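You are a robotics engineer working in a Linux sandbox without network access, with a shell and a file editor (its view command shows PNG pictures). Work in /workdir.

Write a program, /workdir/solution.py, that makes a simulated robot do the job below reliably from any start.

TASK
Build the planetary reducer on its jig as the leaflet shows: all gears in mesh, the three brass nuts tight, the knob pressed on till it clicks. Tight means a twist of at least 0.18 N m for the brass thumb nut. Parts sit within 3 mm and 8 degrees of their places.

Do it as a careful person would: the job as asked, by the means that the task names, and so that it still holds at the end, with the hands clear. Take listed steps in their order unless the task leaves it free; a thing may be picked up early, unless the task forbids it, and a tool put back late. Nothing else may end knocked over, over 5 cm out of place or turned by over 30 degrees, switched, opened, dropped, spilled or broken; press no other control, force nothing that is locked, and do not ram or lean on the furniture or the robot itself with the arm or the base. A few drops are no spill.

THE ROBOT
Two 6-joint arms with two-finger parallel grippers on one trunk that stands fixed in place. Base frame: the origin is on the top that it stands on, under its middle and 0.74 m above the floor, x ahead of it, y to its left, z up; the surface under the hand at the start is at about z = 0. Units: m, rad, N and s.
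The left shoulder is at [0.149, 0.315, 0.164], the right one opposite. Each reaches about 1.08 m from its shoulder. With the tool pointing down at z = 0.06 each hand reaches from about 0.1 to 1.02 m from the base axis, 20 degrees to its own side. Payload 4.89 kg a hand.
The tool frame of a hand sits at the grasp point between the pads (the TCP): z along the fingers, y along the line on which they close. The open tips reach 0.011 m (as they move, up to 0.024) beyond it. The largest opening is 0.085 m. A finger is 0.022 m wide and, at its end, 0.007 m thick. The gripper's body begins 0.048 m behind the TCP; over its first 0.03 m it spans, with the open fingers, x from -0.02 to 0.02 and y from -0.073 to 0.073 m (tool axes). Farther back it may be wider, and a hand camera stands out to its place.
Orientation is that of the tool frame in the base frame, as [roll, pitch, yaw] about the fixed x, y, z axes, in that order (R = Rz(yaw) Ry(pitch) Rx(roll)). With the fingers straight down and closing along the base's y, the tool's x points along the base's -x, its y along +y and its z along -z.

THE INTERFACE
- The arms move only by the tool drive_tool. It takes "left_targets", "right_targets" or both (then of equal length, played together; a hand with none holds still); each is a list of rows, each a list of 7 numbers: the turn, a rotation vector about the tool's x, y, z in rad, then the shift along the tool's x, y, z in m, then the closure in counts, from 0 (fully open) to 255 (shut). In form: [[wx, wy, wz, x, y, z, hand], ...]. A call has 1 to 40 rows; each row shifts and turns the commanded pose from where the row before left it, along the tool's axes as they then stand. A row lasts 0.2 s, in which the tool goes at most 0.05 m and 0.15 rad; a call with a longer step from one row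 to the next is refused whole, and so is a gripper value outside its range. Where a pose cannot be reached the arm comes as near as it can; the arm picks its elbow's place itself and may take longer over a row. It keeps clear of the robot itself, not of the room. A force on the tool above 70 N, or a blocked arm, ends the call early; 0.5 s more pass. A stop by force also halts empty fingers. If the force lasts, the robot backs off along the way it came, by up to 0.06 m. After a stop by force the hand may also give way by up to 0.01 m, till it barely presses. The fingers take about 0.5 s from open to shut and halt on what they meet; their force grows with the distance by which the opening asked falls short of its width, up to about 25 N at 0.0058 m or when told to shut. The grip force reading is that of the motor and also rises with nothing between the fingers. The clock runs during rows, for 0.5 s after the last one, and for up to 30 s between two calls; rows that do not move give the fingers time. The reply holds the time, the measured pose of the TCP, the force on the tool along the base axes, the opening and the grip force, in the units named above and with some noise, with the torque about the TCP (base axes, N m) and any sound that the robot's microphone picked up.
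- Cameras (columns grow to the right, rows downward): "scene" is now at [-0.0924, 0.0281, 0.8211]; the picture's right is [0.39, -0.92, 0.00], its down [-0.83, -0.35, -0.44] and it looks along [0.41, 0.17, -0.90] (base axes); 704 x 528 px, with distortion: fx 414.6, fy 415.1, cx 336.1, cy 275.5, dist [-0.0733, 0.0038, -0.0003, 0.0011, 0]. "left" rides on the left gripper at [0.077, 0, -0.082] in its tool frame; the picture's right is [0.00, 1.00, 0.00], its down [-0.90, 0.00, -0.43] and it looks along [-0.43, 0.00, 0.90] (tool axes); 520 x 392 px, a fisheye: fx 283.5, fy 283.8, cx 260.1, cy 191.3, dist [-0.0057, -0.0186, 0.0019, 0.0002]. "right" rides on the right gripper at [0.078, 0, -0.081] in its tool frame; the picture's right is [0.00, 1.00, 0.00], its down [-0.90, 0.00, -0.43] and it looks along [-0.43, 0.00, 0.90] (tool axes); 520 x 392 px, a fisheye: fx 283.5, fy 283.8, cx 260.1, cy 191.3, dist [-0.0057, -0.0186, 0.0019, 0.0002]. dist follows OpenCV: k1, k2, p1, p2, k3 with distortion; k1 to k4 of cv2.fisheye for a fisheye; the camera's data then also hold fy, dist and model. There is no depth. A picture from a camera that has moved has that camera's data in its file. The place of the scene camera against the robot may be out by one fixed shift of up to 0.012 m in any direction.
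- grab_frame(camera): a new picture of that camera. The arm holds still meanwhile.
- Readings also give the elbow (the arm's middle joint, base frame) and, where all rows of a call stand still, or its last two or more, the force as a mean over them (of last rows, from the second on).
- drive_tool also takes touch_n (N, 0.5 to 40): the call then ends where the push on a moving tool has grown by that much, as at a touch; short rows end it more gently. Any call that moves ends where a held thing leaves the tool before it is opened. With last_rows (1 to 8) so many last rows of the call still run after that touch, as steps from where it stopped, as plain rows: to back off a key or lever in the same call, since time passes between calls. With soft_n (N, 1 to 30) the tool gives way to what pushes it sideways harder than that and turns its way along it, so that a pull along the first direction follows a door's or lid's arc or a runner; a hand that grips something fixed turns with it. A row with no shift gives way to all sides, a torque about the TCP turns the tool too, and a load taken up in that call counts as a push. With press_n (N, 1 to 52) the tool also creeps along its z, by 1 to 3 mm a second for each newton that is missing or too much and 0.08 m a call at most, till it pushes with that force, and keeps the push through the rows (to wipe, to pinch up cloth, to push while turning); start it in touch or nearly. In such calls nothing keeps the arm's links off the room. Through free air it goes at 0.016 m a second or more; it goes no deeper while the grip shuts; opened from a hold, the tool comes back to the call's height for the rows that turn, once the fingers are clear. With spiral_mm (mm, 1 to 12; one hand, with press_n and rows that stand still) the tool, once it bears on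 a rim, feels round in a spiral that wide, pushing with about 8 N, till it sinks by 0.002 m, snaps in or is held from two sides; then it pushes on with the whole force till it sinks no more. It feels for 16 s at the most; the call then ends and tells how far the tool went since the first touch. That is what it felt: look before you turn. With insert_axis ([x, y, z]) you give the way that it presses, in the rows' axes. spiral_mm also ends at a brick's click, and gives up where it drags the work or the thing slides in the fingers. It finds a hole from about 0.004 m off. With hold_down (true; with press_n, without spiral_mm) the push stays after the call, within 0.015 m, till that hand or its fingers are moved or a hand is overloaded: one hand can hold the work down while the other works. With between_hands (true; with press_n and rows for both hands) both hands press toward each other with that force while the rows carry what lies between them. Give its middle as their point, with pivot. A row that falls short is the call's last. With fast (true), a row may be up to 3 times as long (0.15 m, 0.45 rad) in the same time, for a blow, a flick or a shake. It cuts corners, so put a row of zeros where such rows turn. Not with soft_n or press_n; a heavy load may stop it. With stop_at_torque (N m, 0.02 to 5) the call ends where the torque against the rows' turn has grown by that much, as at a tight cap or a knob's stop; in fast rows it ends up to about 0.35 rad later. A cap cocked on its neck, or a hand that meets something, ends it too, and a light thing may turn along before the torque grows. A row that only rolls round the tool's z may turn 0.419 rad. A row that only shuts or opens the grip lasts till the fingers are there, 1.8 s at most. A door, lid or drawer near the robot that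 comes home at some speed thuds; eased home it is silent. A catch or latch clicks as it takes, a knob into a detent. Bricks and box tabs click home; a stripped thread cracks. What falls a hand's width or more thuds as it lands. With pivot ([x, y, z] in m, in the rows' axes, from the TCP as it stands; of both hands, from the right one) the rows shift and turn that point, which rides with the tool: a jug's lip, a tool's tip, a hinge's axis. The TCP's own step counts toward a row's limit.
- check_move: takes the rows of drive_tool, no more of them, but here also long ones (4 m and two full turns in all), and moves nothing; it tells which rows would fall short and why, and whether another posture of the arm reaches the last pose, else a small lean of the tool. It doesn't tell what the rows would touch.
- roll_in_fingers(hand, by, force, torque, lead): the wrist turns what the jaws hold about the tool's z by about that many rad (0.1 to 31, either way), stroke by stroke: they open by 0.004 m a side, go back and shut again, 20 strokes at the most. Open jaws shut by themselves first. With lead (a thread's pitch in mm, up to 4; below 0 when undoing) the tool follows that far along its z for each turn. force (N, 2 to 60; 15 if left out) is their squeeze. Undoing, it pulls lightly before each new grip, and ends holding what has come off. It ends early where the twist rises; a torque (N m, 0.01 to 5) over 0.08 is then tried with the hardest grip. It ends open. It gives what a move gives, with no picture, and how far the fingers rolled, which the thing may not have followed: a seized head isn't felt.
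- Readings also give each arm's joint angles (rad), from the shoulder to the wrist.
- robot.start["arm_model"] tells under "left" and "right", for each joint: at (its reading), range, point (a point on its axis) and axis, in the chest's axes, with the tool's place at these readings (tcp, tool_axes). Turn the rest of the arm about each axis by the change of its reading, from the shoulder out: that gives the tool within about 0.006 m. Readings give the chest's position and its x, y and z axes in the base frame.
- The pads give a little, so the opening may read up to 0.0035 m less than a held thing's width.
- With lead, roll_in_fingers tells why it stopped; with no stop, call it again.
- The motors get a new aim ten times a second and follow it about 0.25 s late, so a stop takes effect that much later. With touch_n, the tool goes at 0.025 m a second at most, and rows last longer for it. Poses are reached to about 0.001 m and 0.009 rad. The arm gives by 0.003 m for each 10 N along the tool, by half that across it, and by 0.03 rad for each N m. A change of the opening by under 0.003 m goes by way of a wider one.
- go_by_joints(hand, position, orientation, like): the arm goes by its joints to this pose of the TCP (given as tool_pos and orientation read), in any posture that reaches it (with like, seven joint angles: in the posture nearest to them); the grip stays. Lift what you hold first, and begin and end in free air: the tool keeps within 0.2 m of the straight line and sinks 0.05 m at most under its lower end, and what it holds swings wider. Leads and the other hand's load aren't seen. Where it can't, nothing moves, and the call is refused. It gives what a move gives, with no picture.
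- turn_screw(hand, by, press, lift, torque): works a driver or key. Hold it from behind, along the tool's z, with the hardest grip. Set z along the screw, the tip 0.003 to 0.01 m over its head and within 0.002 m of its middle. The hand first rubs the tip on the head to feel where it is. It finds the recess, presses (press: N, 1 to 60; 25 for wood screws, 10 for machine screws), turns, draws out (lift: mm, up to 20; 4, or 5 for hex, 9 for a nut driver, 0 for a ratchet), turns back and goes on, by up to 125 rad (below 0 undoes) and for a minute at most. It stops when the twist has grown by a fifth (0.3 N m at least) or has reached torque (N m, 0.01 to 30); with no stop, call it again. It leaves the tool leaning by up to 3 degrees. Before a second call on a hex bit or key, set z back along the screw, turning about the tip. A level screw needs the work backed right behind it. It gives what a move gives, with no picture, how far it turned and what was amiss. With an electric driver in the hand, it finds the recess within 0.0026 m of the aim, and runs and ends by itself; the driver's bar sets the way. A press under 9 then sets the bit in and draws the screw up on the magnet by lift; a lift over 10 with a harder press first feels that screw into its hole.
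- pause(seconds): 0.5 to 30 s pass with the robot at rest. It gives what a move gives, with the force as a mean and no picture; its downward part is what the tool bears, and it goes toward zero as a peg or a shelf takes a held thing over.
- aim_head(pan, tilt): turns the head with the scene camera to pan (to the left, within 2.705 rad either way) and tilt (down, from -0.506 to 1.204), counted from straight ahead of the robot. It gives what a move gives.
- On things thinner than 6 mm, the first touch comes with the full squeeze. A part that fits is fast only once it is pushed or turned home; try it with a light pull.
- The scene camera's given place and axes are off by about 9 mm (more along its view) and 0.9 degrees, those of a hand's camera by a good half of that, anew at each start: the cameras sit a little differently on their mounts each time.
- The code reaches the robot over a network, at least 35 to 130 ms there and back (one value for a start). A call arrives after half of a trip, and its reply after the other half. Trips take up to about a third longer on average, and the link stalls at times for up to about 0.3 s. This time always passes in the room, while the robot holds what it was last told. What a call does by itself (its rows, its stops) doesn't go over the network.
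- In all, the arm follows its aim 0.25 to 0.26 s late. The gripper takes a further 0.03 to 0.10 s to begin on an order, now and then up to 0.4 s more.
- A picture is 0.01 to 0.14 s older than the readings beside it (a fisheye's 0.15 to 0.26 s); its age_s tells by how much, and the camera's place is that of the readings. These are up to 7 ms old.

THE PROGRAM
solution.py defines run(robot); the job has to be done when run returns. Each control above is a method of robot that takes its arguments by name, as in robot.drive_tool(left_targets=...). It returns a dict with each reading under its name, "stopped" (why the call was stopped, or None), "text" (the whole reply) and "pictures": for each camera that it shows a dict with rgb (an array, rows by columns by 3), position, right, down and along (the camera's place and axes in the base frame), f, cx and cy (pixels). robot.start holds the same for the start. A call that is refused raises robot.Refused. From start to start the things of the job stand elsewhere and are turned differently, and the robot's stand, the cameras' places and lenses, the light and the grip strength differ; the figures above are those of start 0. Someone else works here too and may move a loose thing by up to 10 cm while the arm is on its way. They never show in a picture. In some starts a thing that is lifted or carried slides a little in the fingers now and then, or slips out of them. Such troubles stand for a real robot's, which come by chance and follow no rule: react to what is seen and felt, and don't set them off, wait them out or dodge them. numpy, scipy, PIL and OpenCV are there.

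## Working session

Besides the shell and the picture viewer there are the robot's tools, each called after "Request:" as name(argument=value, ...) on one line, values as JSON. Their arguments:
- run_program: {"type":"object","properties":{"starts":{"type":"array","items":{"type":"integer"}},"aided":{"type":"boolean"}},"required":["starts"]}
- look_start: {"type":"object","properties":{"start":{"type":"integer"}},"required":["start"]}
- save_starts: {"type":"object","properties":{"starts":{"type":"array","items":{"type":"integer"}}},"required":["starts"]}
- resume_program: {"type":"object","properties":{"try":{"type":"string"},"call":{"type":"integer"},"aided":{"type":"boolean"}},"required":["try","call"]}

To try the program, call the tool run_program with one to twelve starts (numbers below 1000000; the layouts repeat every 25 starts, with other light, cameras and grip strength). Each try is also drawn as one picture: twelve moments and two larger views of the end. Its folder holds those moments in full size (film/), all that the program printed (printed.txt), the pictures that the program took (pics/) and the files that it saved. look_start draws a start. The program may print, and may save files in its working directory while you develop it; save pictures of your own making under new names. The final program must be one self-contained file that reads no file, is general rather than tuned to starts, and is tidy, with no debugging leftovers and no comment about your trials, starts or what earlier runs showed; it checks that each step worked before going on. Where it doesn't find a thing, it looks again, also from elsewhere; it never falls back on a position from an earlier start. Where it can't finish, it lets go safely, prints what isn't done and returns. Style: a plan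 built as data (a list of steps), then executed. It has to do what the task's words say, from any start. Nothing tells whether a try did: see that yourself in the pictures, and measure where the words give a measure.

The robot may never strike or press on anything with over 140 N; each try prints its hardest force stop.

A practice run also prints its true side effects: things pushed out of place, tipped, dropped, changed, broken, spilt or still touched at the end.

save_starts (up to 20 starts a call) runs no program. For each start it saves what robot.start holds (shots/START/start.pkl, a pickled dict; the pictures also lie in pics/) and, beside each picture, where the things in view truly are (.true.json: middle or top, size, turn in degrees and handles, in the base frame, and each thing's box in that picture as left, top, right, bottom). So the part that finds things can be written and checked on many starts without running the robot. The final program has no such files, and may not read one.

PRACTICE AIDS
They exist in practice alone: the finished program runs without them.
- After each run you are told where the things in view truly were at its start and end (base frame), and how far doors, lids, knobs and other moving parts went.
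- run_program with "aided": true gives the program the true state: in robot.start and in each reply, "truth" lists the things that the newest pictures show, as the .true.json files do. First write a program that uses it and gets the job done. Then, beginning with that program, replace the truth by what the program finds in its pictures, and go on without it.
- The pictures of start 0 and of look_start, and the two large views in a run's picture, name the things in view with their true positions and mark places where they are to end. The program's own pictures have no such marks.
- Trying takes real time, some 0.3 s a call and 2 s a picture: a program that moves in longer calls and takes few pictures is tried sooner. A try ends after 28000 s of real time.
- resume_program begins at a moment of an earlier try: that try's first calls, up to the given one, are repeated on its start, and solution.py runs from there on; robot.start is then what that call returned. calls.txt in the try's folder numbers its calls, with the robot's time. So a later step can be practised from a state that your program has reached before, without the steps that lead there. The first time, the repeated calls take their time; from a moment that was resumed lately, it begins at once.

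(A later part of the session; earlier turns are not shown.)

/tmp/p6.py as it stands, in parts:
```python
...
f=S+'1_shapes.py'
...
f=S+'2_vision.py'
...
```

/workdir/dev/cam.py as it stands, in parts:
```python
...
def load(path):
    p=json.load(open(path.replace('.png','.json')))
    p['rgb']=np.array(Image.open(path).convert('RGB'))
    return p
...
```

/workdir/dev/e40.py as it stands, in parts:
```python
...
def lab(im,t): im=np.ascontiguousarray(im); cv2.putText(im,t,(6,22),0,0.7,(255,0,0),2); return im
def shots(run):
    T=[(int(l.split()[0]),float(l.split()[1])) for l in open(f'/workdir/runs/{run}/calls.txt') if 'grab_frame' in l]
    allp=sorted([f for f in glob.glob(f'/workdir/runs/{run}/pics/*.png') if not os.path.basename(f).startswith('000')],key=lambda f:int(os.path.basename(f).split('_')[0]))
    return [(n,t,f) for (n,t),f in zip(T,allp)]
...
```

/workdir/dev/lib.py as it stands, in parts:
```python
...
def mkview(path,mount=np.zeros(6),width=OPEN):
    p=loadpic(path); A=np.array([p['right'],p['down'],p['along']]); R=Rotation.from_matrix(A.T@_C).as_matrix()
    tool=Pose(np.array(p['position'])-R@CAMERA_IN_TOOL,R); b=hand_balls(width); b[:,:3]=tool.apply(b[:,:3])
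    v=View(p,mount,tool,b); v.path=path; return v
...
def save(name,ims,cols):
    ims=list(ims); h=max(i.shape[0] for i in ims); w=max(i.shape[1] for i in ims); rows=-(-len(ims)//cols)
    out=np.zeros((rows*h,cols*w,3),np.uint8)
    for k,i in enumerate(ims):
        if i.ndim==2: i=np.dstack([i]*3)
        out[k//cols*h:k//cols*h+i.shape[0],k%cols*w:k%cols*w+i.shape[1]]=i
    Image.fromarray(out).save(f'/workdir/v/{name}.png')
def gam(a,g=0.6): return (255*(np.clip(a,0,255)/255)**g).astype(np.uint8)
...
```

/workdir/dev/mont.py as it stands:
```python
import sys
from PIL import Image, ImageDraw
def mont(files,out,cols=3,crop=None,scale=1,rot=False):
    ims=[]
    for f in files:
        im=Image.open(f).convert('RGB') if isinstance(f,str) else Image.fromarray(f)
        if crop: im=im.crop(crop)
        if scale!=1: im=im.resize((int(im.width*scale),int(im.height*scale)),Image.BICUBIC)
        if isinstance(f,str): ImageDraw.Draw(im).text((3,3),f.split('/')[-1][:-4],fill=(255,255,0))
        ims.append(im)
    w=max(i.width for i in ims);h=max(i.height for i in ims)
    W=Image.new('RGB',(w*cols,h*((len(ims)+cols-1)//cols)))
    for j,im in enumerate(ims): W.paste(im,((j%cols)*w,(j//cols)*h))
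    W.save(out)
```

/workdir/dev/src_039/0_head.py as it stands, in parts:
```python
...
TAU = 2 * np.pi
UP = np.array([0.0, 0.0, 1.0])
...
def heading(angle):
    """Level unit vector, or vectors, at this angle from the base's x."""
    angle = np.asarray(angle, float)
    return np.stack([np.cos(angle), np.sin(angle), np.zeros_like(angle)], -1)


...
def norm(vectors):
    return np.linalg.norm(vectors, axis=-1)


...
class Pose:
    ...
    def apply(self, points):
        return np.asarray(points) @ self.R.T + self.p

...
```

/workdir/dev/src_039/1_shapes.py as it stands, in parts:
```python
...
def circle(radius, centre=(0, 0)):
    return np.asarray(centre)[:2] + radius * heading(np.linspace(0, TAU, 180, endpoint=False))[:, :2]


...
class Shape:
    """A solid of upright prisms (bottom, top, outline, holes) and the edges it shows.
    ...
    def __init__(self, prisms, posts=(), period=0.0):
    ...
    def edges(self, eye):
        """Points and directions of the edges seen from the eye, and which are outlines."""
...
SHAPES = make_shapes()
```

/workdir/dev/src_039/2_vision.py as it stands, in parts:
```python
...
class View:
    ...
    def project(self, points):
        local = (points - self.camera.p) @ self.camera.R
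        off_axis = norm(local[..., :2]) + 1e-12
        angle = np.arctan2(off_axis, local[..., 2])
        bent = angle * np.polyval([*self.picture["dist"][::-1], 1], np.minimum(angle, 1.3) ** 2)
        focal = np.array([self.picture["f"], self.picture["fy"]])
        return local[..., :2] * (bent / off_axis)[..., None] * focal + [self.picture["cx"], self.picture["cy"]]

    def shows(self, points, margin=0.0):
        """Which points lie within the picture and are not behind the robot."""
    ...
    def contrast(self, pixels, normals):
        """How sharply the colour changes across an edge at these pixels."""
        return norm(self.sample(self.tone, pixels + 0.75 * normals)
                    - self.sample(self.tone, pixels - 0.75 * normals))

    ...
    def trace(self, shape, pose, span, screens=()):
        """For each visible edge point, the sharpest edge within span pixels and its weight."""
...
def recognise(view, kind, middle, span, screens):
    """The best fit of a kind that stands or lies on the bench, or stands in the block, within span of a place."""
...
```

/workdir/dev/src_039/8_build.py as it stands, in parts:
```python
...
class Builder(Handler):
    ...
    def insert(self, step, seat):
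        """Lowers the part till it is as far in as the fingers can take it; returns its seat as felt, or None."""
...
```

```bash
cd /workdir; sed -n 1,165p dev/src/1_shapes.py
```

```text
# ---------------------------------------------------------------- the kit

STUD_RADIUS, PIN_RADIUS = 0.052, 0.024
STUD_TOP, JIG_TOP = 0.085, 0.014
MAT = 0.002  # the bench's mat hides this much of what stands on it
JIG_MIDDLE, JIG_HALF = np.array([0.0039, 0.0]), np.array([0.066, 0.068])
THIRDS = np.arange(3) * TAU / 3
TOOTH, RING_TOOTH = TAU / 12, TAU / 36
BLOCK_TOP, BLOCK_RADIUS = 0.030, 0.052  # the wooden block in whose hole the output carrier may stand
IN_BLOCK = 0.009  # the height of the carrier's shaft end then
CHAMFER = 0.0013  # a gear's teeth reach their full length this far above its underside


def resampled(polygon, spacing=0.0008):
    closed = np.vstack([polygon, polygon[:1]])
    run = np.concatenate([[0], np.cumsum(norm(np.diff(closed, axis=0)))])
    at = np.linspace(0, run[-1], int(run[-1] / spacing), endpoint=False)
    return np.stack([np.interp(at, run, closed[:, i]) for i in (0, 1)], -1)


def circle(radius, centre=(0, 0)):
    return np.asarray(centre)[:2] + radius * heading(np.linspace(0, TAU, 180, endpoint=False))[:, :2]


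def toothed(count, flank):
    """Outline with a tooth along x; flank lists (radius, half width) from root to tip."""
    side = [(r, half / r) for r, half in flank]
    tooth = [(r, -a) for r, a in side] + side[::-1]
    return np.array([r * heading(a + k * TAU / count)[:2] for k in range(count) for r, a in tooth])


def rounded_plate(middle, half, radius):
    corners = middle + np.array([[1, 1], [-1, 1], [-1, -1], [1, -1]]) * (half - radius)
    return np.vstack([circle(radius, corner)[45 * k:45 * k + 45] for k, corner in enumerate(corners)])


def eared():
    """The round outline with three ears, one along x, that housing, rings and cover share."""
    end = [STUD_RADIUS, 0] + 0.008 * heading(np.linspace(-1.38, 1.38, 25))[:, :2]
    third = np.vstack([end, 0.044 * heading(np.linspace(0.225, TAU / 3 - 0.225, 60))[:, :2]])
    return np.vstack([third @ turned(a * UP)[:2, :2].T for a in THIRDS])


class Shape:
    """A solid of upright prisms (bottom, top, outline, holes) and the edges it shows.

    posts are round prisms (centre, radius, bottom, top).
    period is the turn after which the solid looks the same; 0 for a round one.
    """
    CELL = 0.00025

    def __init__(self, prisms, posts=(), period=0.0):
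        prisms = list(prisms) + [(z0, z1, circle(r, c), []) for c, r, z0, z1 in posts]
        self.period, self.drums = period, []
        self.height = max(prism[1] for prism in prisms)
        self.radius = max(norm(prism[2]).max() for prism in prisms)
        self.middle = int(self.radius / self.CELL) + 4
        size = (2 * self.middle + 1,) * 2
        self.floor, self.roof = np.full(size, np.inf), np.full(size, -np.inf)
        rims = []
        for z0, z1, outline, holes in prisms:
            radii = norm(outline - outline.mean(0))
            if np.ptp(radii) < 1e-6:
                self.drums.append((np.append(outline.mean(0), 0), radii[0], z0, z1))
            contours = [outline] + [hole[::-1] for hole in holes]
            cells = [np.round((c / self.CELL + self.middle) * 16).astype(np.int32) for c in contours]
            inside = cv2.fillPoly(np.zeros(size, np.uint8), cells, 1, shift=4) > 0
            self.floor[inside] = np.minimum(self.floor[inside], z0)
            self.roof[inside] = np.maximum(self.roof[inside], z1)
            for contour in contours:
                points = resampled(contour, 0.0006 + self.radius / 80)
                along = np.roll(points, -1, 0) - np.roll(points, 1, 0)
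                along /= norm(along)[:, None]
                for z, other in ((z1, z0), (z0, z1)):
                    rims.append(np.column_stack([points, np.full(len(points), z), along,
                                                 np.full(len(points), other - z)]))
        rims = np.vstack(rims)
        beside = rims[:, :3] + np.column_stack([0.0006 * rims[:, 4], -0.0006 * rims[:, 3], 0.01 * rims[:, 5]])
        floor, roof = self.column(beside)
        self.rims = rims[(beside[:, 2] < floor) | (beside[:, 2] > roof)]

    def underside(self, axes):
        """The height of its lowest point over its origin, when it lies with these axes."""
        return (self.rims[:, :3] @ axes[2]).min()

    def top_near(self, point):
        """The highest rim that shut fingertips meet over this point."""
        return self.rims[norm(self.rims[:, :2] - point[:2]) < 0.016, 2].max()

    def column(self, points):
        """The solid's lowest and highest level at these points (here and below in its own frame)."""
        cells = np.clip(np.round(points[..., :2] / self.CELL).astype(int) + self.middle, 0, 2 * self.middle)
        return self.floor[cells[..., 1], cells[..., 0]], self.roof[cells[..., 1], cells[..., 0]]

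    def gaps(self, points):
        """How far the points are from the solid."""
        walls, z = self.rims[self.rims[:, 5] < 0][::2], points[..., 2]
        aside = norm(points[..., None, :2] - walls[:, :2])
        beyond = np.abs(z[..., None] - walls[:, 2] - walls[:, 5] / 2) + walls[:, 5] / 2
        floor, roof = self.column(points)
        return np.minimum(np.hypot(aside, np.maximum(beyond, 0)).min(-1), np.maximum(z - roof, floor - z))

    def covers(self, points, eye):
        """Which points the solid hides from the eye."""
        rays = (eye - points) / norm(eye - points)[:, None]
        depth = np.where(rays[:, 2] > 0, self.height - points[:, 2], points[:, 2])
        reach = np.clip(depth / (np.abs(rays[:, 2]) + 1e-6), 0, 2 * self.radius + self.height)
        shares = np.linspace(0.01, 1, 12 + int(self.height / 0.003))[:, None, None]
        way = points + shares * rays * reach[:, None]
        floor, roof = self.column(way)
        return ((floor + 1e-5 < way[..., 2]) & (way[..., 2] < roof - 1e-5)).any(0)

    def edges(self, eye):
        """Points and directions of the edges seen from the eye, and which are outlines."""
        points, wall = self.rims[:, :3], self.rims[:, 5]
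        along = np.column_stack([self.rims[:, 3:5], np.zeros(len(wall))])
        outward = np.cross(along, UP)
        rays = eye - points
        wall_seen = (outward * rays).sum(1) * np.abs(wall) / (rays * rays).sum(1)
        outline = (wall_seen < 0) == (wall * rays[:, 2] < 0)
        keep = outline | (wall_seen > 0.014)
        found = [(points[keep], along[keep], outward[keep], outline[keep])]
        for centre, radius, z0, z1 in self.drums:
            across = np.cross(eye - centre, UP)
            across /= norm(across) + 1e-9
            axis = centre + np.arange(z0 + 0.001, z1 - 0.001, 0.001)[:, None] * UP
            ones = np.ones((len(axis), 1))
            found += [(axis + radius * out, ones * UP, ones * out, ones[:, 0] > 0) for out in (across, -across)]
        points, along, outward, outline = (np.concatenate(column) for column in zip(*found))
        seen = ~self.covers(points + 0.0004 * outward, eye)
        return points[seen], along[seen], outline[seen]


def make_shapes():
    centre = np.zeros(3)
    studs, pins = STUD_RADIUS * heading(THIRDS), PIN_RADIUS * heading(THIRDS)
    ear_holes = [circle(0.0033, stud) for stud in studs]
    teeth = toothed(12, [(0.0099, 0.00185), (0.0116, 0.00155), (0.0133, 0.0008)])
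    gaps = toothed(36, [(0.0345, 0.00223), (0.038, 0.00076)]) @ turned(RING_TOOTH / 2 * UP)[:2, :2]

    def carrier(disc, below):
        top = disc + 0.0052
        posts = [(pin, 0.0039, top, top + 0.0098) for pin in pins] + [(centre, 0.0026, top, top + 0.006)]
        return Shape([(disc, top, circle(0.0292), []), (0, disc, below, [])], posts, TAU / 3)

    return {
        "jig": Shape([(0, JIG_TOP, rounded_plate(JIG_MIDDLE, JIG_HALF, 0.008), [circle(0.012)])],
                     [(stud, 0.0027, JIG_TOP, STUD_TOP) for stud in studs], TAU),
        "housing": Shape([(0, 0.017, eared(), ear_holes + [circle(0.037)]), (0, 0.005, circle(0.04), [circle(0.0104)]),
                          (0, 0.0102, circle(0.0209), [circle(0.0163)])], period=TAU / 3),
        "ring": Shape([(0, 0.019, eared(), ear_holes + [gaps])], period=TAU / 3),
        "cover": Shape([(0, 0.008, eared(), ear_holes + [circle(0.0055)])], period=TAU / 3),
        "bearing": Shape([(0, 0.013, circle(0.016), [circle(0.0075)]),
                          (-0.00001, 0.01301, circle(0.0134), [circle(0.0101)])]),
        "planet": Shape([(CHAMFER, 0.012, teeth, [circle(0.0041)])], period=TOOTH),
        "sun": Shape([(CHAMFER, 0.012, teeth, [])],
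                     [(centre, 0.005, 0.012, 0.023), (centre, 0.0039, 0.023, 0.0322)], TOOTH),
        "output carrier": carrier(0.022, circle(0.0074)),
        "middle carrier": carrier(0.0138, teeth),
        "nut": Shape([(0.0058, 0.0153, circle(0.0128), [circle(0.0031)]), (0, 0.0058, circle(0.006), [])]),
        "knob": Shape([(0.001, 0.016, circle(0.01455), [])]),
    }


SHAPES = make_shapes()
```

View /workdir/runs/039_start131/film.png

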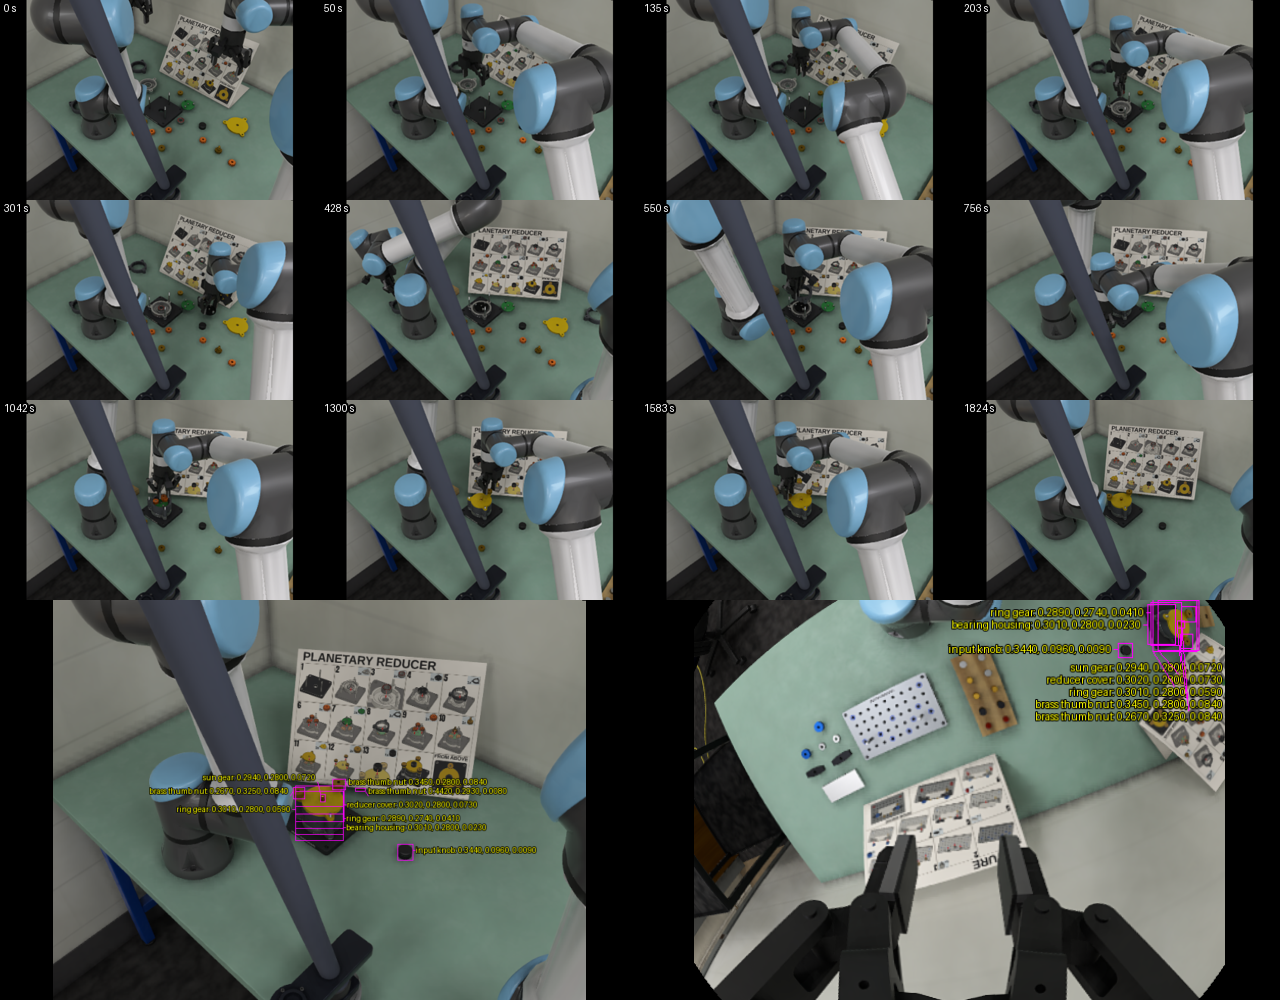

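```bash
cd /workdir; cat dev/harness.py | head -90; cat dev/kin.py | head -60; python3 -c "
import json;print(json.load(open('runs/039_start133/pics/'+sorted(__import__('os').listdir('runs/039_start133/pics'),key=lambda f:int(f.split('_')[0]))[-2])))"
```

```text
# ======== DEV HARNESS
import pickle, io, zlib, base64, time, traceback
STATE, T0, LIMIT = None, time.time(), 9500
class Logged:
    def __init__(s, robot, n0=0):
        s._r, s.start, s.Refused, s.n, s.log, s.t = robot, robot.start, robot.Refused, n0, open('log.txt', 'w'), 0
    def __getattr__(s, name):
        f = getattr(s._r, name)
        def call(**kw):
            if time.time() - T0 > LIMIT: raise SystemExit('dev time limit')
            r = f(**kw); s.n += 1; s.t = r.get('time', s.t)
            o = {k: (len(v) if 'targets' in k else v) for k, v in kw.items()}
            h = 'left' if 'left_targets' in kw or kw.get('hand') == 'left' or kw.get('camera') == 'left' else 'right'
            if name == 'grab_frame':
                s.log.write(f'{s.n} pic {h}\n'); return r
            if name == 'check_move':
                s.log.write(f"   # check {s.n} {h} {r['text'][:200]!r}\n"); return r
            extra = [l for l in r['text'].split('\n') if not l.startswith(('left_', 'right_', 'time', 'chest', 'head')) and 'joints allow' not in l]
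            extra = [l.split('; the commanded')[0].replace('the force on the tool changed by as much as was asked', 'touch').replace(' (right hand)', '') for l in extra]
            s.log.write(f"{s.n} t{r.get('time')} {name if name != 'drive_tool' else ''} {o} p{np.round(np.array(r[h+'_tool_pos'])*1000,1).tolist()} o{np.round(np.degrees(r[h+'_orientation']),1).tolist()} F{r.get(h+'_mean force', r[h+'_wrist_force'])} T{r[h+'_wrist_torque']} w{r[h+'_grip_width']} {' / '.join(extra)}\n".replace('_targets', '').replace("'", '').replace(', ', ' ')); s.log.flush()
            return r
        return call
def note(*a):
    ROBOT.log.write('   # ' + ' '.join(np.array2string(np.asarray(x, float), precision=4 if np.abs(x).max() < 0.9 and np.size(x) > 1 else 2, suppress_small=True) if isinstance(x, (float, np.floating, np.ndarray)) else str(x) for x in a) + '\n'); ROBOT.log.flush()
def checkpoint(obj, tag):
    class P(pickle.Pickler):
        def persistent_id(s, o):
            if o is ROBOT: return 'ROBOT'
            if isinstance(o, type) and globals().get(o.__name__) is o and o.__module__ == Pose.__module__: return o.__name__
            if isinstance(o, Shape): return 'shape:' + next(k for k in SHAPES if SHAPES[k] is o)
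            if isinstance(o, View) or (isinstance(o, np.ndarray) and o.size > 100000 and o.dtype != bool): return 'None'
    obj[0].bench.tall_mask = obj[0].bench.tall < 0
    b = io.BytesIO(); P(b).dump((ROBOT.n, obj))
    open(f'state_{tag}.b64', 'w').write(str(ROBOT.n) + '\n' + base64.b64encode(zlib.compress(b.getvalue())).decode())
    note('checkpoint', tag, 'real', int(time.time() - T0), 'cpu', int(time.process_time()))
def restore():
    class U(pickle.Unpickler):
        def persistent_load(s, k): return None if k == 'None' else SHAPES[k[6:]] if k.startswith('shape:') else globals()[k]
    ROBOT.n, obj = U(io.BytesIO(zlib.decompress(base64.b64decode(STATE)))).load()
    b = obj[0].bench; b.tall = b.signed_distance(b.tall_mask); b.update()
    for a in (obj[0].left, obj[0].right): a.clicked = False
    return obj
def resumed():
    B, k = restore(); B.to_do, B.upset = PLAN[k:], False
    return B
def begin(robot):
    global ROBOT
    ROBOT = Logged(robot)
    return ROBOT
def dev_end(B): pass
"""kinematic dry runs of fetch + present on real bench maps"""
from lib import *
import lib, collections
LOG=[]; VERB=os.environ.get('V'); import traceback
lib.note=lambda *a: LOG.append(a)
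def mock(B):
    for arm in (B.left,B.right):
        def play(poses,arm=arm,**o):
            q=arm.chain.inverse(poses,margin=0)
            if q is None: raise Blocked('IK')
            if len(poses)>3: B.rowsum+=len(poses); g=arm.gaps(q)[:,0]; B.minown=min(B.minown,g.min()); (g.min()<0 and VERB) and print('    neg',arm.name,B.bench.sought,[f.name for f in traceback.extract_stack()[-6:-1]],g.round(3)[[0,g.argmin(),-1]],g.argmin(),len(g),poses[g.argmin()].p.round(3))
            arm.at=arm.aim=poses[-1]; arm.q=q[-1:]; arm.width=arm.opening or (B._grip.width-0.0005); return False
        arm.play=play; arm.look=lambda:1; arm.guard_allows=lambda p:True
        arm.settle=lambda goal,*a,arm=arm,**k: not arm.play([goal])
    def examine(part,view): part.known=True; part.kind=B.bench.sought; return True
    B.examine=examine; B.measure=lambda a:True; B.rowsum=0; B.minown=1
    pick=B.pick
    def pk(arm,part,hold): B._grip=hold.grip; return pick(arm,part,hold)
    B.pick=pk; B.bench.take_in=lambda v:1; B.sweep=lambda a:[]
    def so(*a): raise Trouble('search_out')
    B.search_out=so
def fill(B,k):
    B.bench.stack=[]
    for s in PLAN[:k]: B.bench.stack.append((s.kind,B.seats(s)[0]))
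def do(B,step):
    tr=[]
    for attempt in range(6):
        try:
            if attempt: B.empty_hands()
            B.fetch(step); seat=B.present(step); a=B.right; a.play([seat@B.held.inverse()]); B.let_go(a); a.play([a.aim.at_height(0.15)]); B.bench.stack.append((step.kind,seat)); return True,tr
        except Trouble as e:
            tr.append(str(e))
            if len(tr)>1 and tr[-1]==tr[-2]: break
    return False,tr
STATES=[f'027_start{k}/state_0.b64' for k in range(13) if k!=1]+['023_start1/state_0.b64']
def relays(): return [(l[1][0],round(l[3])) for l in LOG if l[0]=='relay']
if __name__=='__main__':
  if sys.argv[1]=='real':
    for s in eval('STATES'+sys.argv[2]):
        B=loadstate(s)[0]; mock(B); t=time.time(); LOG.clear(); bad=[]
        for i,step in enumerate(PLAN):
            ok,tr=do(B,step)
            if tr: bad.append((i,ok,tr[-1]))
            if not ok:
                if B.holder: B.let_go(B.holder)
                B.bench.stack.append((step.kind,B.seats(step)[0]))
        print(s[4:-12],'rows',B.rowsum,'own %.3f'%B.minown,'wind',sum(l[0]=='winding' for l in LOG),relays(),bad,'%.0fs'%(time.time()-t),flush=True)
  else:
    rng=np.random.default_rng(int(sys.argv[2])); n=0; t0=time.time(); fails=0
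    while n<int(sys.argv[3]):
        s=STATES[rng.integers(13)]; B=loadstate(s)[0]; k=rng.choice([0,1,2,3,4,4,4,7,12,13,14,14,17]); step=PLAN[k]; r=min(SHAPES[step.kind].radius,0.05)
        for _ in range(50):
            nm=rng.choice(list('LLLMMR')); c,rr={'L':(B.left.chain.base,0.076),'R':(B.right.chain.base,0.076),'M':(np.zeros(3),0.05)}[nm]
            cl=rng.uniform(*eval(sys.argv[4])); az=rng.uniform(-1.6,1.6); p=c+(rr+r+cl)*heading(az)
            if p[0]>0.06 and -0.42<p[1]-B.bench.jig.p[1]<0.3 and B.bench.jig_gap(p)>r+0.03 and all(norm(q.pose.p-p)>r+SHAPES[q.kind].radius+0.03 or step.kind in q.may_be for q in B.bench.sure_parts()): break
        else: continue
        [B.bench.take_away(q) for q in B.bench.sure_parts() if step.kind in q.may_be]; B.bench.parts=B.bench.sure_parts(); part=Part(step.kind,Pose.level(*p[:2],0,rng.uniform(0,TAU)),known=True); B.bench.confirm(part)
        mock(B); fill(B,k); LOG.clear(); t=time.time(); ok,tr=do(B,step); n+=1; fails+=not ok
        if tr or time.time()-t>25: print('OK ' if ok else 'BAD',s[9:-12],step.kind[:6],nm,'c%.0f az%.0f'%(cl*1000,np.degrees(az)),p[:2].round(3),relays(),tr[-1:],'%.0fs'%(time.time()-t),flush=True)
    print(n,'fails',fails,'%.0fs'%(time.time()-t0))Traceback (most recent call last):
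  File "<string>", line 2, in <module>
    import json;print(json.load(open('runs/039_start133/pics/'+sorted(__import__('os').listdir('runs/039_start133/pics'),key=lambda f:int(f.split('_')[0]))[-2])))
                      ~~~~~~~~~^^^^^^^^^^^^^^^^^^^^^^^^^^^^^^^^^^^^^^^^^^^^^^^^^^^^^^^^^^^^^^^^^^^^^^^^^^^^^^^^^^^^^^^^^^^^^^^^^^^^^^^^^^^^^^^^^^^^^^^^^^^^^^^^^^
    return loads(fp.read(),
                 ~~~~~~~^^
  File "<frozen codecs>", line 325, in decode
UnicodeDecodeError: 'utf-8' codec can't decode byte 0x89 in position 0: invalid start byte
```

```bash
cd /workdir/dev; cat > e41.py <<'E'
from lib import *
from e40 import shots, lab
S=SHAPES['bearing']; print('rim radii',np.unique(norm(S.rims[:,:2]).round(4)))
def ring(v,pose,r):
    a=np.arange(60)*TAU/60; out=heading(a); pts=pose.apply(r*out+0.013*UP)
    px=v.project(pts); n=v.project(pose.apply((r+0.0002)*out+0.013*UP))-px; n/=norm(n)[:,None]
    offs=np.array([-.75,-.375,0,.375,.75]); c=v.contrast(px[:,None]+offs[:,None]*n[:,None],n[:,None]).max(1)
    return c
P=np.array([0.188,0.396,0.007])
for n,t,f in shots('039_start125'):
    v=mkview(f)
    if t>150 and v.shows(P[None])[0] and norm(v.camera.p-P)<0.27:
        F=recognise(v,'bearing',P*[1,1,0],0.015,[])
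        if F.pose is None: continue
        print(n,round(float(F.support),2),F.pose.p.round(4),[round(float(np.median(ring(v,F.pose,r))),2) for r in np.arange(0.009,0.0151,0.0005)])
        # false fits on bare bench and elsewhere
E
timeout 100 ./py e41.py
```

```text
rim radii [0.0075 0.016 ]
62 0.53 [0.1932 0.3962 0.    ] [1.5, 1.44, 1.5, 1.49, 1.39, 1.21, 1.21, 1.45, 1.63, 1.66, 1.49, 1.26, 1.2]
65 0.58 [0.193  0.3969 0.    ] [1.57, 1.57, 1.55, 1.44, 1.36, 1.4, 1.42, 1.45, 1.59, 1.5, 1.47, 1.45, 1.54]
67 0.53 [0.1933 0.3961 0.    ] [1.56, 1.49, 1.42, 1.49, 1.31, 1.19, 1.31, 1.37, 1.59, 1.71, 1.52, 1.36, 1.34]
70 0.59 [0.1926 0.3983 0.    ] [3.11, 2.84, 2.86, 2.83, 2.44, 2.25, 2.3, 2.25, 2.0, 1.9, 2.1, 2.29, 2.27]
72 0.49 [0.1931 0.3979 0.    ] [2.4, 2.41, 2.23, 2.01, 1.84, 1.76, 1.8, 1.88, 1.73, 1.69, 1.7, 1.59, 1.62]
81 0.55 [0.1923 0.3979 0.    ] [1.8, 1.87, 1.97, 2.0, 1.8, 1.28, 1.1, 1.21, 1.59, 1.65, 1.55, 1.33, 1.19]
87 0.62 [0.1919 0.3925 0.    ] [1.59, 1.4, 1.27, 1.22, 1.11, 1.07, 1.04, 1.26, 1.34, 1.39, 1.43, 1.39, 1.26]
89 0.7 [0.1922 0.3977 0.    ] [2.22, 2.23, 2.31, 2.51, 2.48, 1.85, 1.6, 2.27, 2.6, 2.61, 2.56, 2.06, 1.9]
```

```bash
cd /workdir/dev; cat > e42.py <<'E'
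from lib import *
from e40 import shots, lab
ims=[]
for n,t,f in shots('039_start131'):
    if 270<t<440:
        v=mkview(f); print(n,t,f[-8],v.camera.p.round(3)); ims.append(lab(cv2.resize(gam(v.rgb,0.7),(312,235)),'%d %s %.0f'%(n,f[-8],t)))
save('a',ims[:25],5)
E
timeout 100 ./py e42.py; awk '$2>280 && $2<430' ../runs/039_start131/calls.txt | tr '\n' ';' | sed 's/ s drive_tool//g'; cat ../runs/039_start131/printed.txt
```

```text
104 284.2 i [0.376 0.14  0.182]
107 293.7 i [0.403 0.047 0.167]
114 303.3 i [0.406 0.045 0.151]
117 308.8 i [0.256 0.213 0.228]
126 327.0 i [0.254 0.214 0.215]
129 340.8 l [0.41  0.613 0.172]
132 350.0 l [0.405 0.658 0.16 ]
139 360.3 l [0.405 0.659 0.145]
142 381.8 l [ 0.532 -0.038  0.16 ]
148 406.1 l [0.022 0.694 0.192]
152 426.2 l [0.005 0.668 0.135]
103 284.1;104 284.2 s grab_frame;105 289.5;106 293.6;107 293.7 s grab_frame;108 294.8 s check_move;109 297.2;110 299.0;111 300.6;112 302.1;113 303.1;114 303.3 s grab_frame;115 305.7;116 308.7;117 308.8 s grab_frame;118 314.1;119 315.2;120 316.2;121 320.9;122 322.1;123 323.2;124 326.0;125 326.8;126 327.0 s grab_frame;127 334.6;128 340.7;129 340.8 s grab_frame;130 347.9;131 349.9;132 350.0 s grab_frame;133 352.3 s check_move;134 354.9;135 356.6;136 357.6;137 359.1;138 360.2;139 360.3 s grab_frame;140 377.6;141 381.7;142 381.8 s grab_frame;143 386.1;144 387.1;145 389.0;146 400.1;147 406.0;148 406.1 s grab_frame;149 412.7;150 421.7;151 426.1;152 426.2 s grab_frame;153 428.5 s check_move;ring: the left arm would come too near to the robot
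sun: the sun has slid in the fingers
Stopped: no nut was found.  Not done: nut, knob.
```

View /workdir/dev/v/a.png

```text
The path /workdir/dev/v/a.png does not exist. Please provide a valid path.
```

```bash
cd /workdir/dev; grep -n "def " lib.py; ls v; cat > e43.py <<'E'
from lib import *
from e40 import shots, lab
P=np.array([0.188,0.396,0.007]); ims=[]; ims2=[]
for n,t,f in shots('039_start125'):
    if n in (62,65,70,72,87,89):
        v=mkview(f); F=recognise(v,'bearing',P*[1,1,0],0.015,[]); tr=v.trace(SHAPES['bearing'],F.pose,1.5)
        c=v.project(F.pose.p+0.007*UP); K=6; x0,y0=int(c[0])-40,int(c[1])-40
        im=cv2.resize(gam(v.rgb,0.8)[y0:y0+80,x0:x0+80],None,fx=K//2*1,fy=K//2*1,interpolation=cv2.INTER_CUBIC); K=3
        im2=np.ascontiguousarray(im.copy())
        _,px,_,ol=v.edges(SHAPES['bearing'],F.pose)
        for p,w,o,l in zip(px,tr.weight,tr.offset,ol):
            cv2.circle(im2,(int((p[0]-x0+.5)*K),int((p[1]-y0+.5)*K)),1,((0,255,0) if w*(abs(o)<.9)>.5 else (255,0,255)) if l else (0,0,255),-1)
        ims.append(lab(im,'%d'%n)); ims2.append(im2)
save('b',ims+ims2,6)
E
./py e43.py
```

```text
6:def loadpic(path):
8:def mkview(path,mount=np.zeros(6),width=OPEN):
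12:def overlay(v,items,k=4,half=None,g=0.6,size=380,centre=None):
24:def contours(views,shape,pose):
35:def report(rows,bands):
43:def tune(make,x0,sets,freedom=None,rounds=4,prior=2.0):
52:        def res(S2):
77:def loadviews(path,mounts=None):
82:def save(name,ims,cols):
89:def gam(a,g=0.6): return (255*(np.clip(a,0,255)/255)**g).astype(np.uint8)
90:def crop(v,P,half=0.06,size=300,g=0.55):
94:def truth(k):
100:def drawmap(bench,k=1):
108:def closeups(path='/workdir/runs/010_start7/close.pkl'):
113:def loadstate(path):
116:        def persistent_load(s,k): return None if k in('None','ROBOT') else SHAPES[k[6:]] if k.startswith('shape:') else globals()[k]
119:def note(*a): pass
120:def pics(run,hand='right'): return sorted(glob.glob(f'/workdir/runs/{run}/pics/*_{hand}.png'),key=lambda f:int(os.path.basename(f).split('_')[0]))
122:def runviews(run,B=None):
136:        def __getitem__(s,n):
143:def at_call(run,call=None):
158:def upgrade(B):
163:def loadstate(path):ls: cannot access 'v': No such file or directory
```

View /workdir/dev/v/b.png

```text
The path /workdir/dev/v/b.png does not exist. Please provide a valid path.
```

View /workdir/v/a.png

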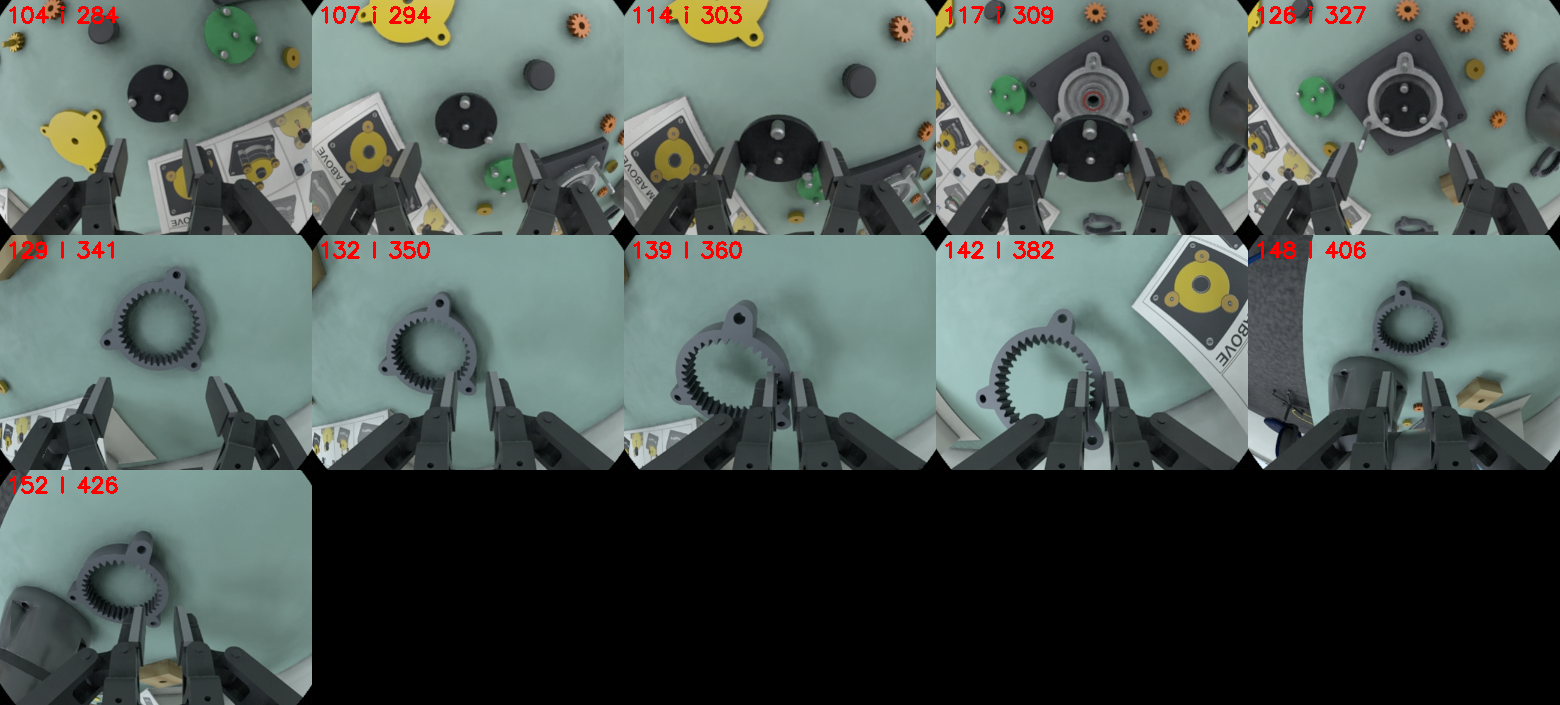

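View /workdir/v/b.png

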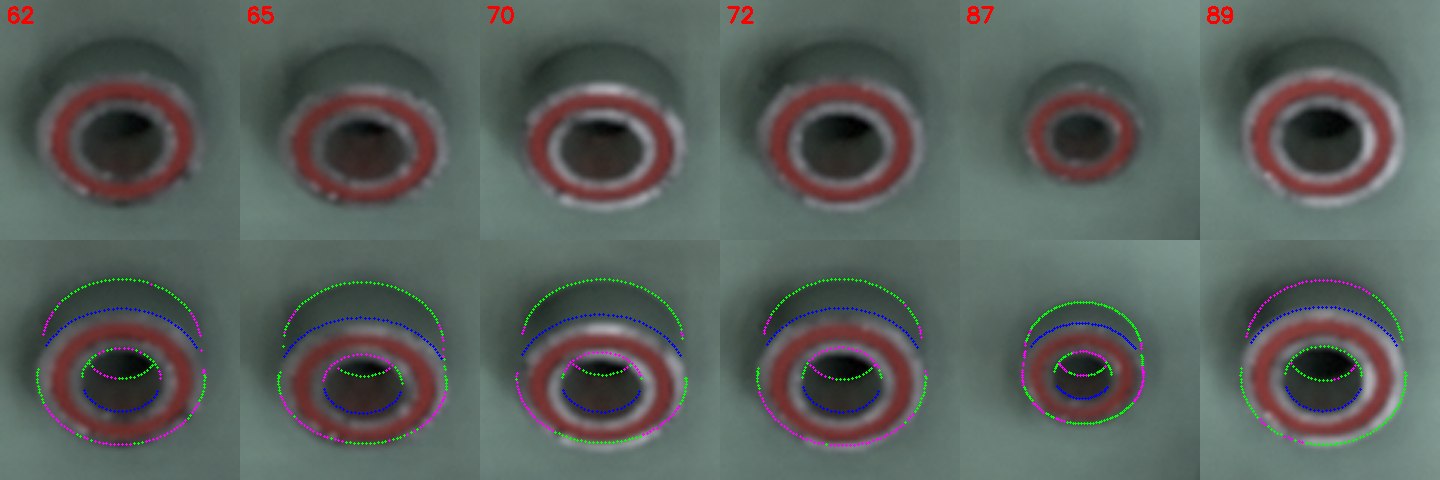

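```bash
cd /workdir/dev; sed -n 118,170p lib.py; python3 - <<'E'
import sys; sys.path.insert(0,'/workdir/dev'); from ed import sub
f='src/1_shapes.py'
sub(f,'''    posts are round prisms (centre, radius, bottom, top).
''','''    posts are round prisms (centre, radius, bottom, top); marks are the radii at which both faces change colour.
''')
sub(f,"def __init__(self, prisms, posts=(), period=0.0):","def __init__(self, prisms, posts=(), period=0.0, marks=()):")
sub(f,"self.period, self.drums = period, []","self.period, self.marks, self.drums = period, marks, []")
sub(f,'''        points, along, outward, outline = (np.concatenate(column) for column in zip(*found))
''','''        for radius in self.marks:
            out = heading(np.arange(0, TAU, 0.0008 / radius))
            found.append((radius * out + self.height * (eye[2] > 0) * UP, np.cross(UP, out), out, norm(out) > 0))
        points, along, outward, outline = (np.concatenate(column) for column in zip(*found))
''')
sub(f,'''Shape([(0, 0.013, circle(0.016), [circle(0.0075)]),
                          (-0.00001, 0.01301, circle(0.0134), [circle(0.0101)])]),''','''Shape([(0, 0.013, circle(0.016), [circle(0.0075)])], marks=(0.0101, 0.0134)),''')
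E
cat py; ./py e43.py; ./py e41.py | cut -c1-45; grep -n -A14 "STEP 1 " ../runs/027_start3/log.txt | cut -c1-150
```

```text
    b=obj[0].bench; b.tall=b.signed_distance(b.tall_mask); b.update(); return obj
def note(*a): pass
def pics(run,hand='right'): return sorted(glob.glob(f'/workdir/runs/{run}/pics/*_{hand}.png'),key=lambda f:int(os.path.basename(f).split('_')[0]))
import re
def runviews(run,B=None):
    """call number -> View (mount, bias from a checkpoint of that run)"""
    L=open(f'/workdir/runs/{run}/log.txt').read().split('\n')
    if B is None: B=loadstate(run+'/'+os.path.basename(sorted(glob.glob(f'/workdir/runs/{run}/state_*'))[0]))[0]
    last={}; out={}; shots={'left':[],'right':[]}; step=None; kind=None
    for i,l in enumerate(L):
        if '# STEP' in l: step=int(l.split()[2])
        m=re.search(r' p\[(.*?)\] o\[(.*?)\].* w([0-9.]+)',l)
        if m and not l.startswith(' '):
            h='left' if 'left' in l.split(' p[')[0] else 'right'
            last[h]=(Pose(np.array([float(x) for x in m.group(1).split()])/1000+getattr(B,h).bias,Rotation.from_euler('xyz',np.radians([float(x) for x in m.group(2).split()])).as_matrix()),float(m.group(3)))
        m=re.match(r'(\d+) pic (left|right)',l)
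        if m: shots[m.group(2)].append((int(m.group(1)),last.get(m.group(2)),step,L[i+1]))
    class Lazy(dict):
        def __getitem__(s,n):
            h,path,(tool,w),step,nxt=dict.__getitem__(s,n); b=hand_balls(w); b[:,:3]=tool.apply(b[:,:3])
            v=View(loadpic(path),getattr(B,h).mount,tool,b); v.hand,v.width,v.step,v.next=h,w,step,nxt; return v
    out=Lazy()
    for h in shots:
        for (n,t,step,nxt),path in zip(shots[h],pics(run,h)[-len(shots[h]):] if shots[h] else []): out[n]=(h,path,t,step,nxt)
    return B,out
def at_call(run,call=None):
    """Builder with the bench of the step's checkpoint and the arms as at this call (default: first TROUBLE)"""
    L=open(f'/workdir/runs/{run}/log.txt').read().split('\n'); last={}; step=0; grip=None
    for l in L:
        if '# STEP' in l: step=int(l.split()[2])
        if call is None and 'TROUBLE' in l and 'clear way' in l: break
        m=re.search(r' p\[(.*?)\] o\[(.*?)\].* w([0-9.]+)',l)
        if m and not l.startswith(' '):
            if call is not None and int(l.split()[0])>call: break
            last['left' if 'left' in l.split(' p[')[0] else 'right']=m
    B=loadstate(f'{run}/state_{step}.b64')[0]
    for h,m in last.items():
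        a=getattr(B,h); a.at=a.aim=Pose(np.array([float(x) for x in m.group(1).split()])/1000+a.bias,Rotation.from_euler('xyz',np.radians([float(x) for x in m.group(2).split()])).as_matrix())
        a.width=float(m.group(3)); q=a.chain.inverse([a.at],margin=0); a.q=q if q is not None else a.q
    return B,step
def upgrade(B):
    if not hasattr(B.bench,'stack'): B.bench.stack=B.__dict__.pop('stack'); B.bench.sought=None; B.astray=None; B.failed=[]; B.bench.__dict__.pop('stack_top',None)
    B.__dict__.setdefault('tumbled',set())
    return B
_ls=loadstate
def loadstate(path):
    o=_ls(path); upgrade(o[0]); return o
#!/bin/bash
cd /workdir/dev; PYTHONPATH=/workdir/dev:$PYTHONPATH PYTHONDONTWRITEBYTECODE=1 python3 "$@"
rim radii [0.0075 0.016 ]
62 0.69 [0.1926 0.3963 0.    ] [1.34, 1.37, 1
65 0.58 [0.1917 0.397  0.    ] [1.47, 1.34, 1
67 0.74 [0.1925 0.3962 0.    ] [1.33, 1.37, 1
70 0.5 [0.1933 0.3994 0.    ] [2.48, 2.76, 2.
72 0.78 [0.1917 0.398  0.    ] [1.98, 2.09, 2
81 0.71 [0.192  0.3979 0.    ] [1.8, 1.77, 2.
87 0.74 [0.1919 0.3928 0.    ] [1.54, 1.36, 1
89 0.81 [0.192  0.3977 0.    ] [2.42, 2.09, 2
102:   # STEP 1 bearing
103-78 t215.9  {right: 39} p[314.0 -381.9 670.8] o[-179.9 0.2 157.3] F[-0.67 0.1 0.22] T[-0.01 -0.01 -0.02] w0.0188 
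104-79 t220.3  {left: 19} p[185.2 644.9 672.4] o[-180.0 -0.1 -88.4] F[-0.34 -0.15 0.03] T[-0.02 -0.01 -0.01] w0.019 
105-80 t228.8  {right: 40} p[175.6 228.2 85.9] o[-180.0 0.3 -135.0] F[-0.14 -0.02 -0.36] T[-0.01 -0.01 -0.01] w0.0188 
106-81 pic right
107-   # examine bearing 1. [0.1588 0.2106 0.    ] {'bearing': 0.82} [0.1566 0.2099 0.    ] [-0.1635  0.    ]
108-   # hold merit 0.01
109-82 t232.6  {right: 1} p[175.5 228.2 85.9] o[-180.0 0.3 -135.0] F[0.11 -0.28 -0.01] T[-0.03 -0.01 0.0] w0.0418 
110-83 t235.2  {right: 10} p[156.5 210.8 74.9] o[-180.0 0.4 -150.2] F[0.03 -0.17 0.05] T[-0.04 -0.01 0.03] w0.0418 
111-84 pic right
112-   # examine bearing 1. [0.1566 0.2099 0.    ] {'bearing': 0.84} [0.1568 0.21   0.    ] [-0.0081  0.    ]
113-85 t238.1  {right: 10 touch_n: 6 soft_n: 20} p[156.4 210.4 38.6] o[-179.9 0.3 -150.2] F[-0.4 0.0 -0.3] T[0.0 -0.02 0.03] w0.0418 
114-86 t239.4  {right: 4 touch_n: 4 soft_n: 20} p[157.5 210.5 29.5] o[-180.0 0.4 -150.2] F[0.1 0.3 0.3] T[0.0 0.01 0.02] w0.0418 
115-87 t240.4  {right: 1} p[157.5 210.5 29.5] o[-180.0 0.4 -150.2] F[0.26 0.25 -0.09] T[0.02 0.01 0.02] w0.0322 
116-   # grip bearing 0.03 [ 0.67  0.27 29.5 ] [ 0.   0.  29.9]
```

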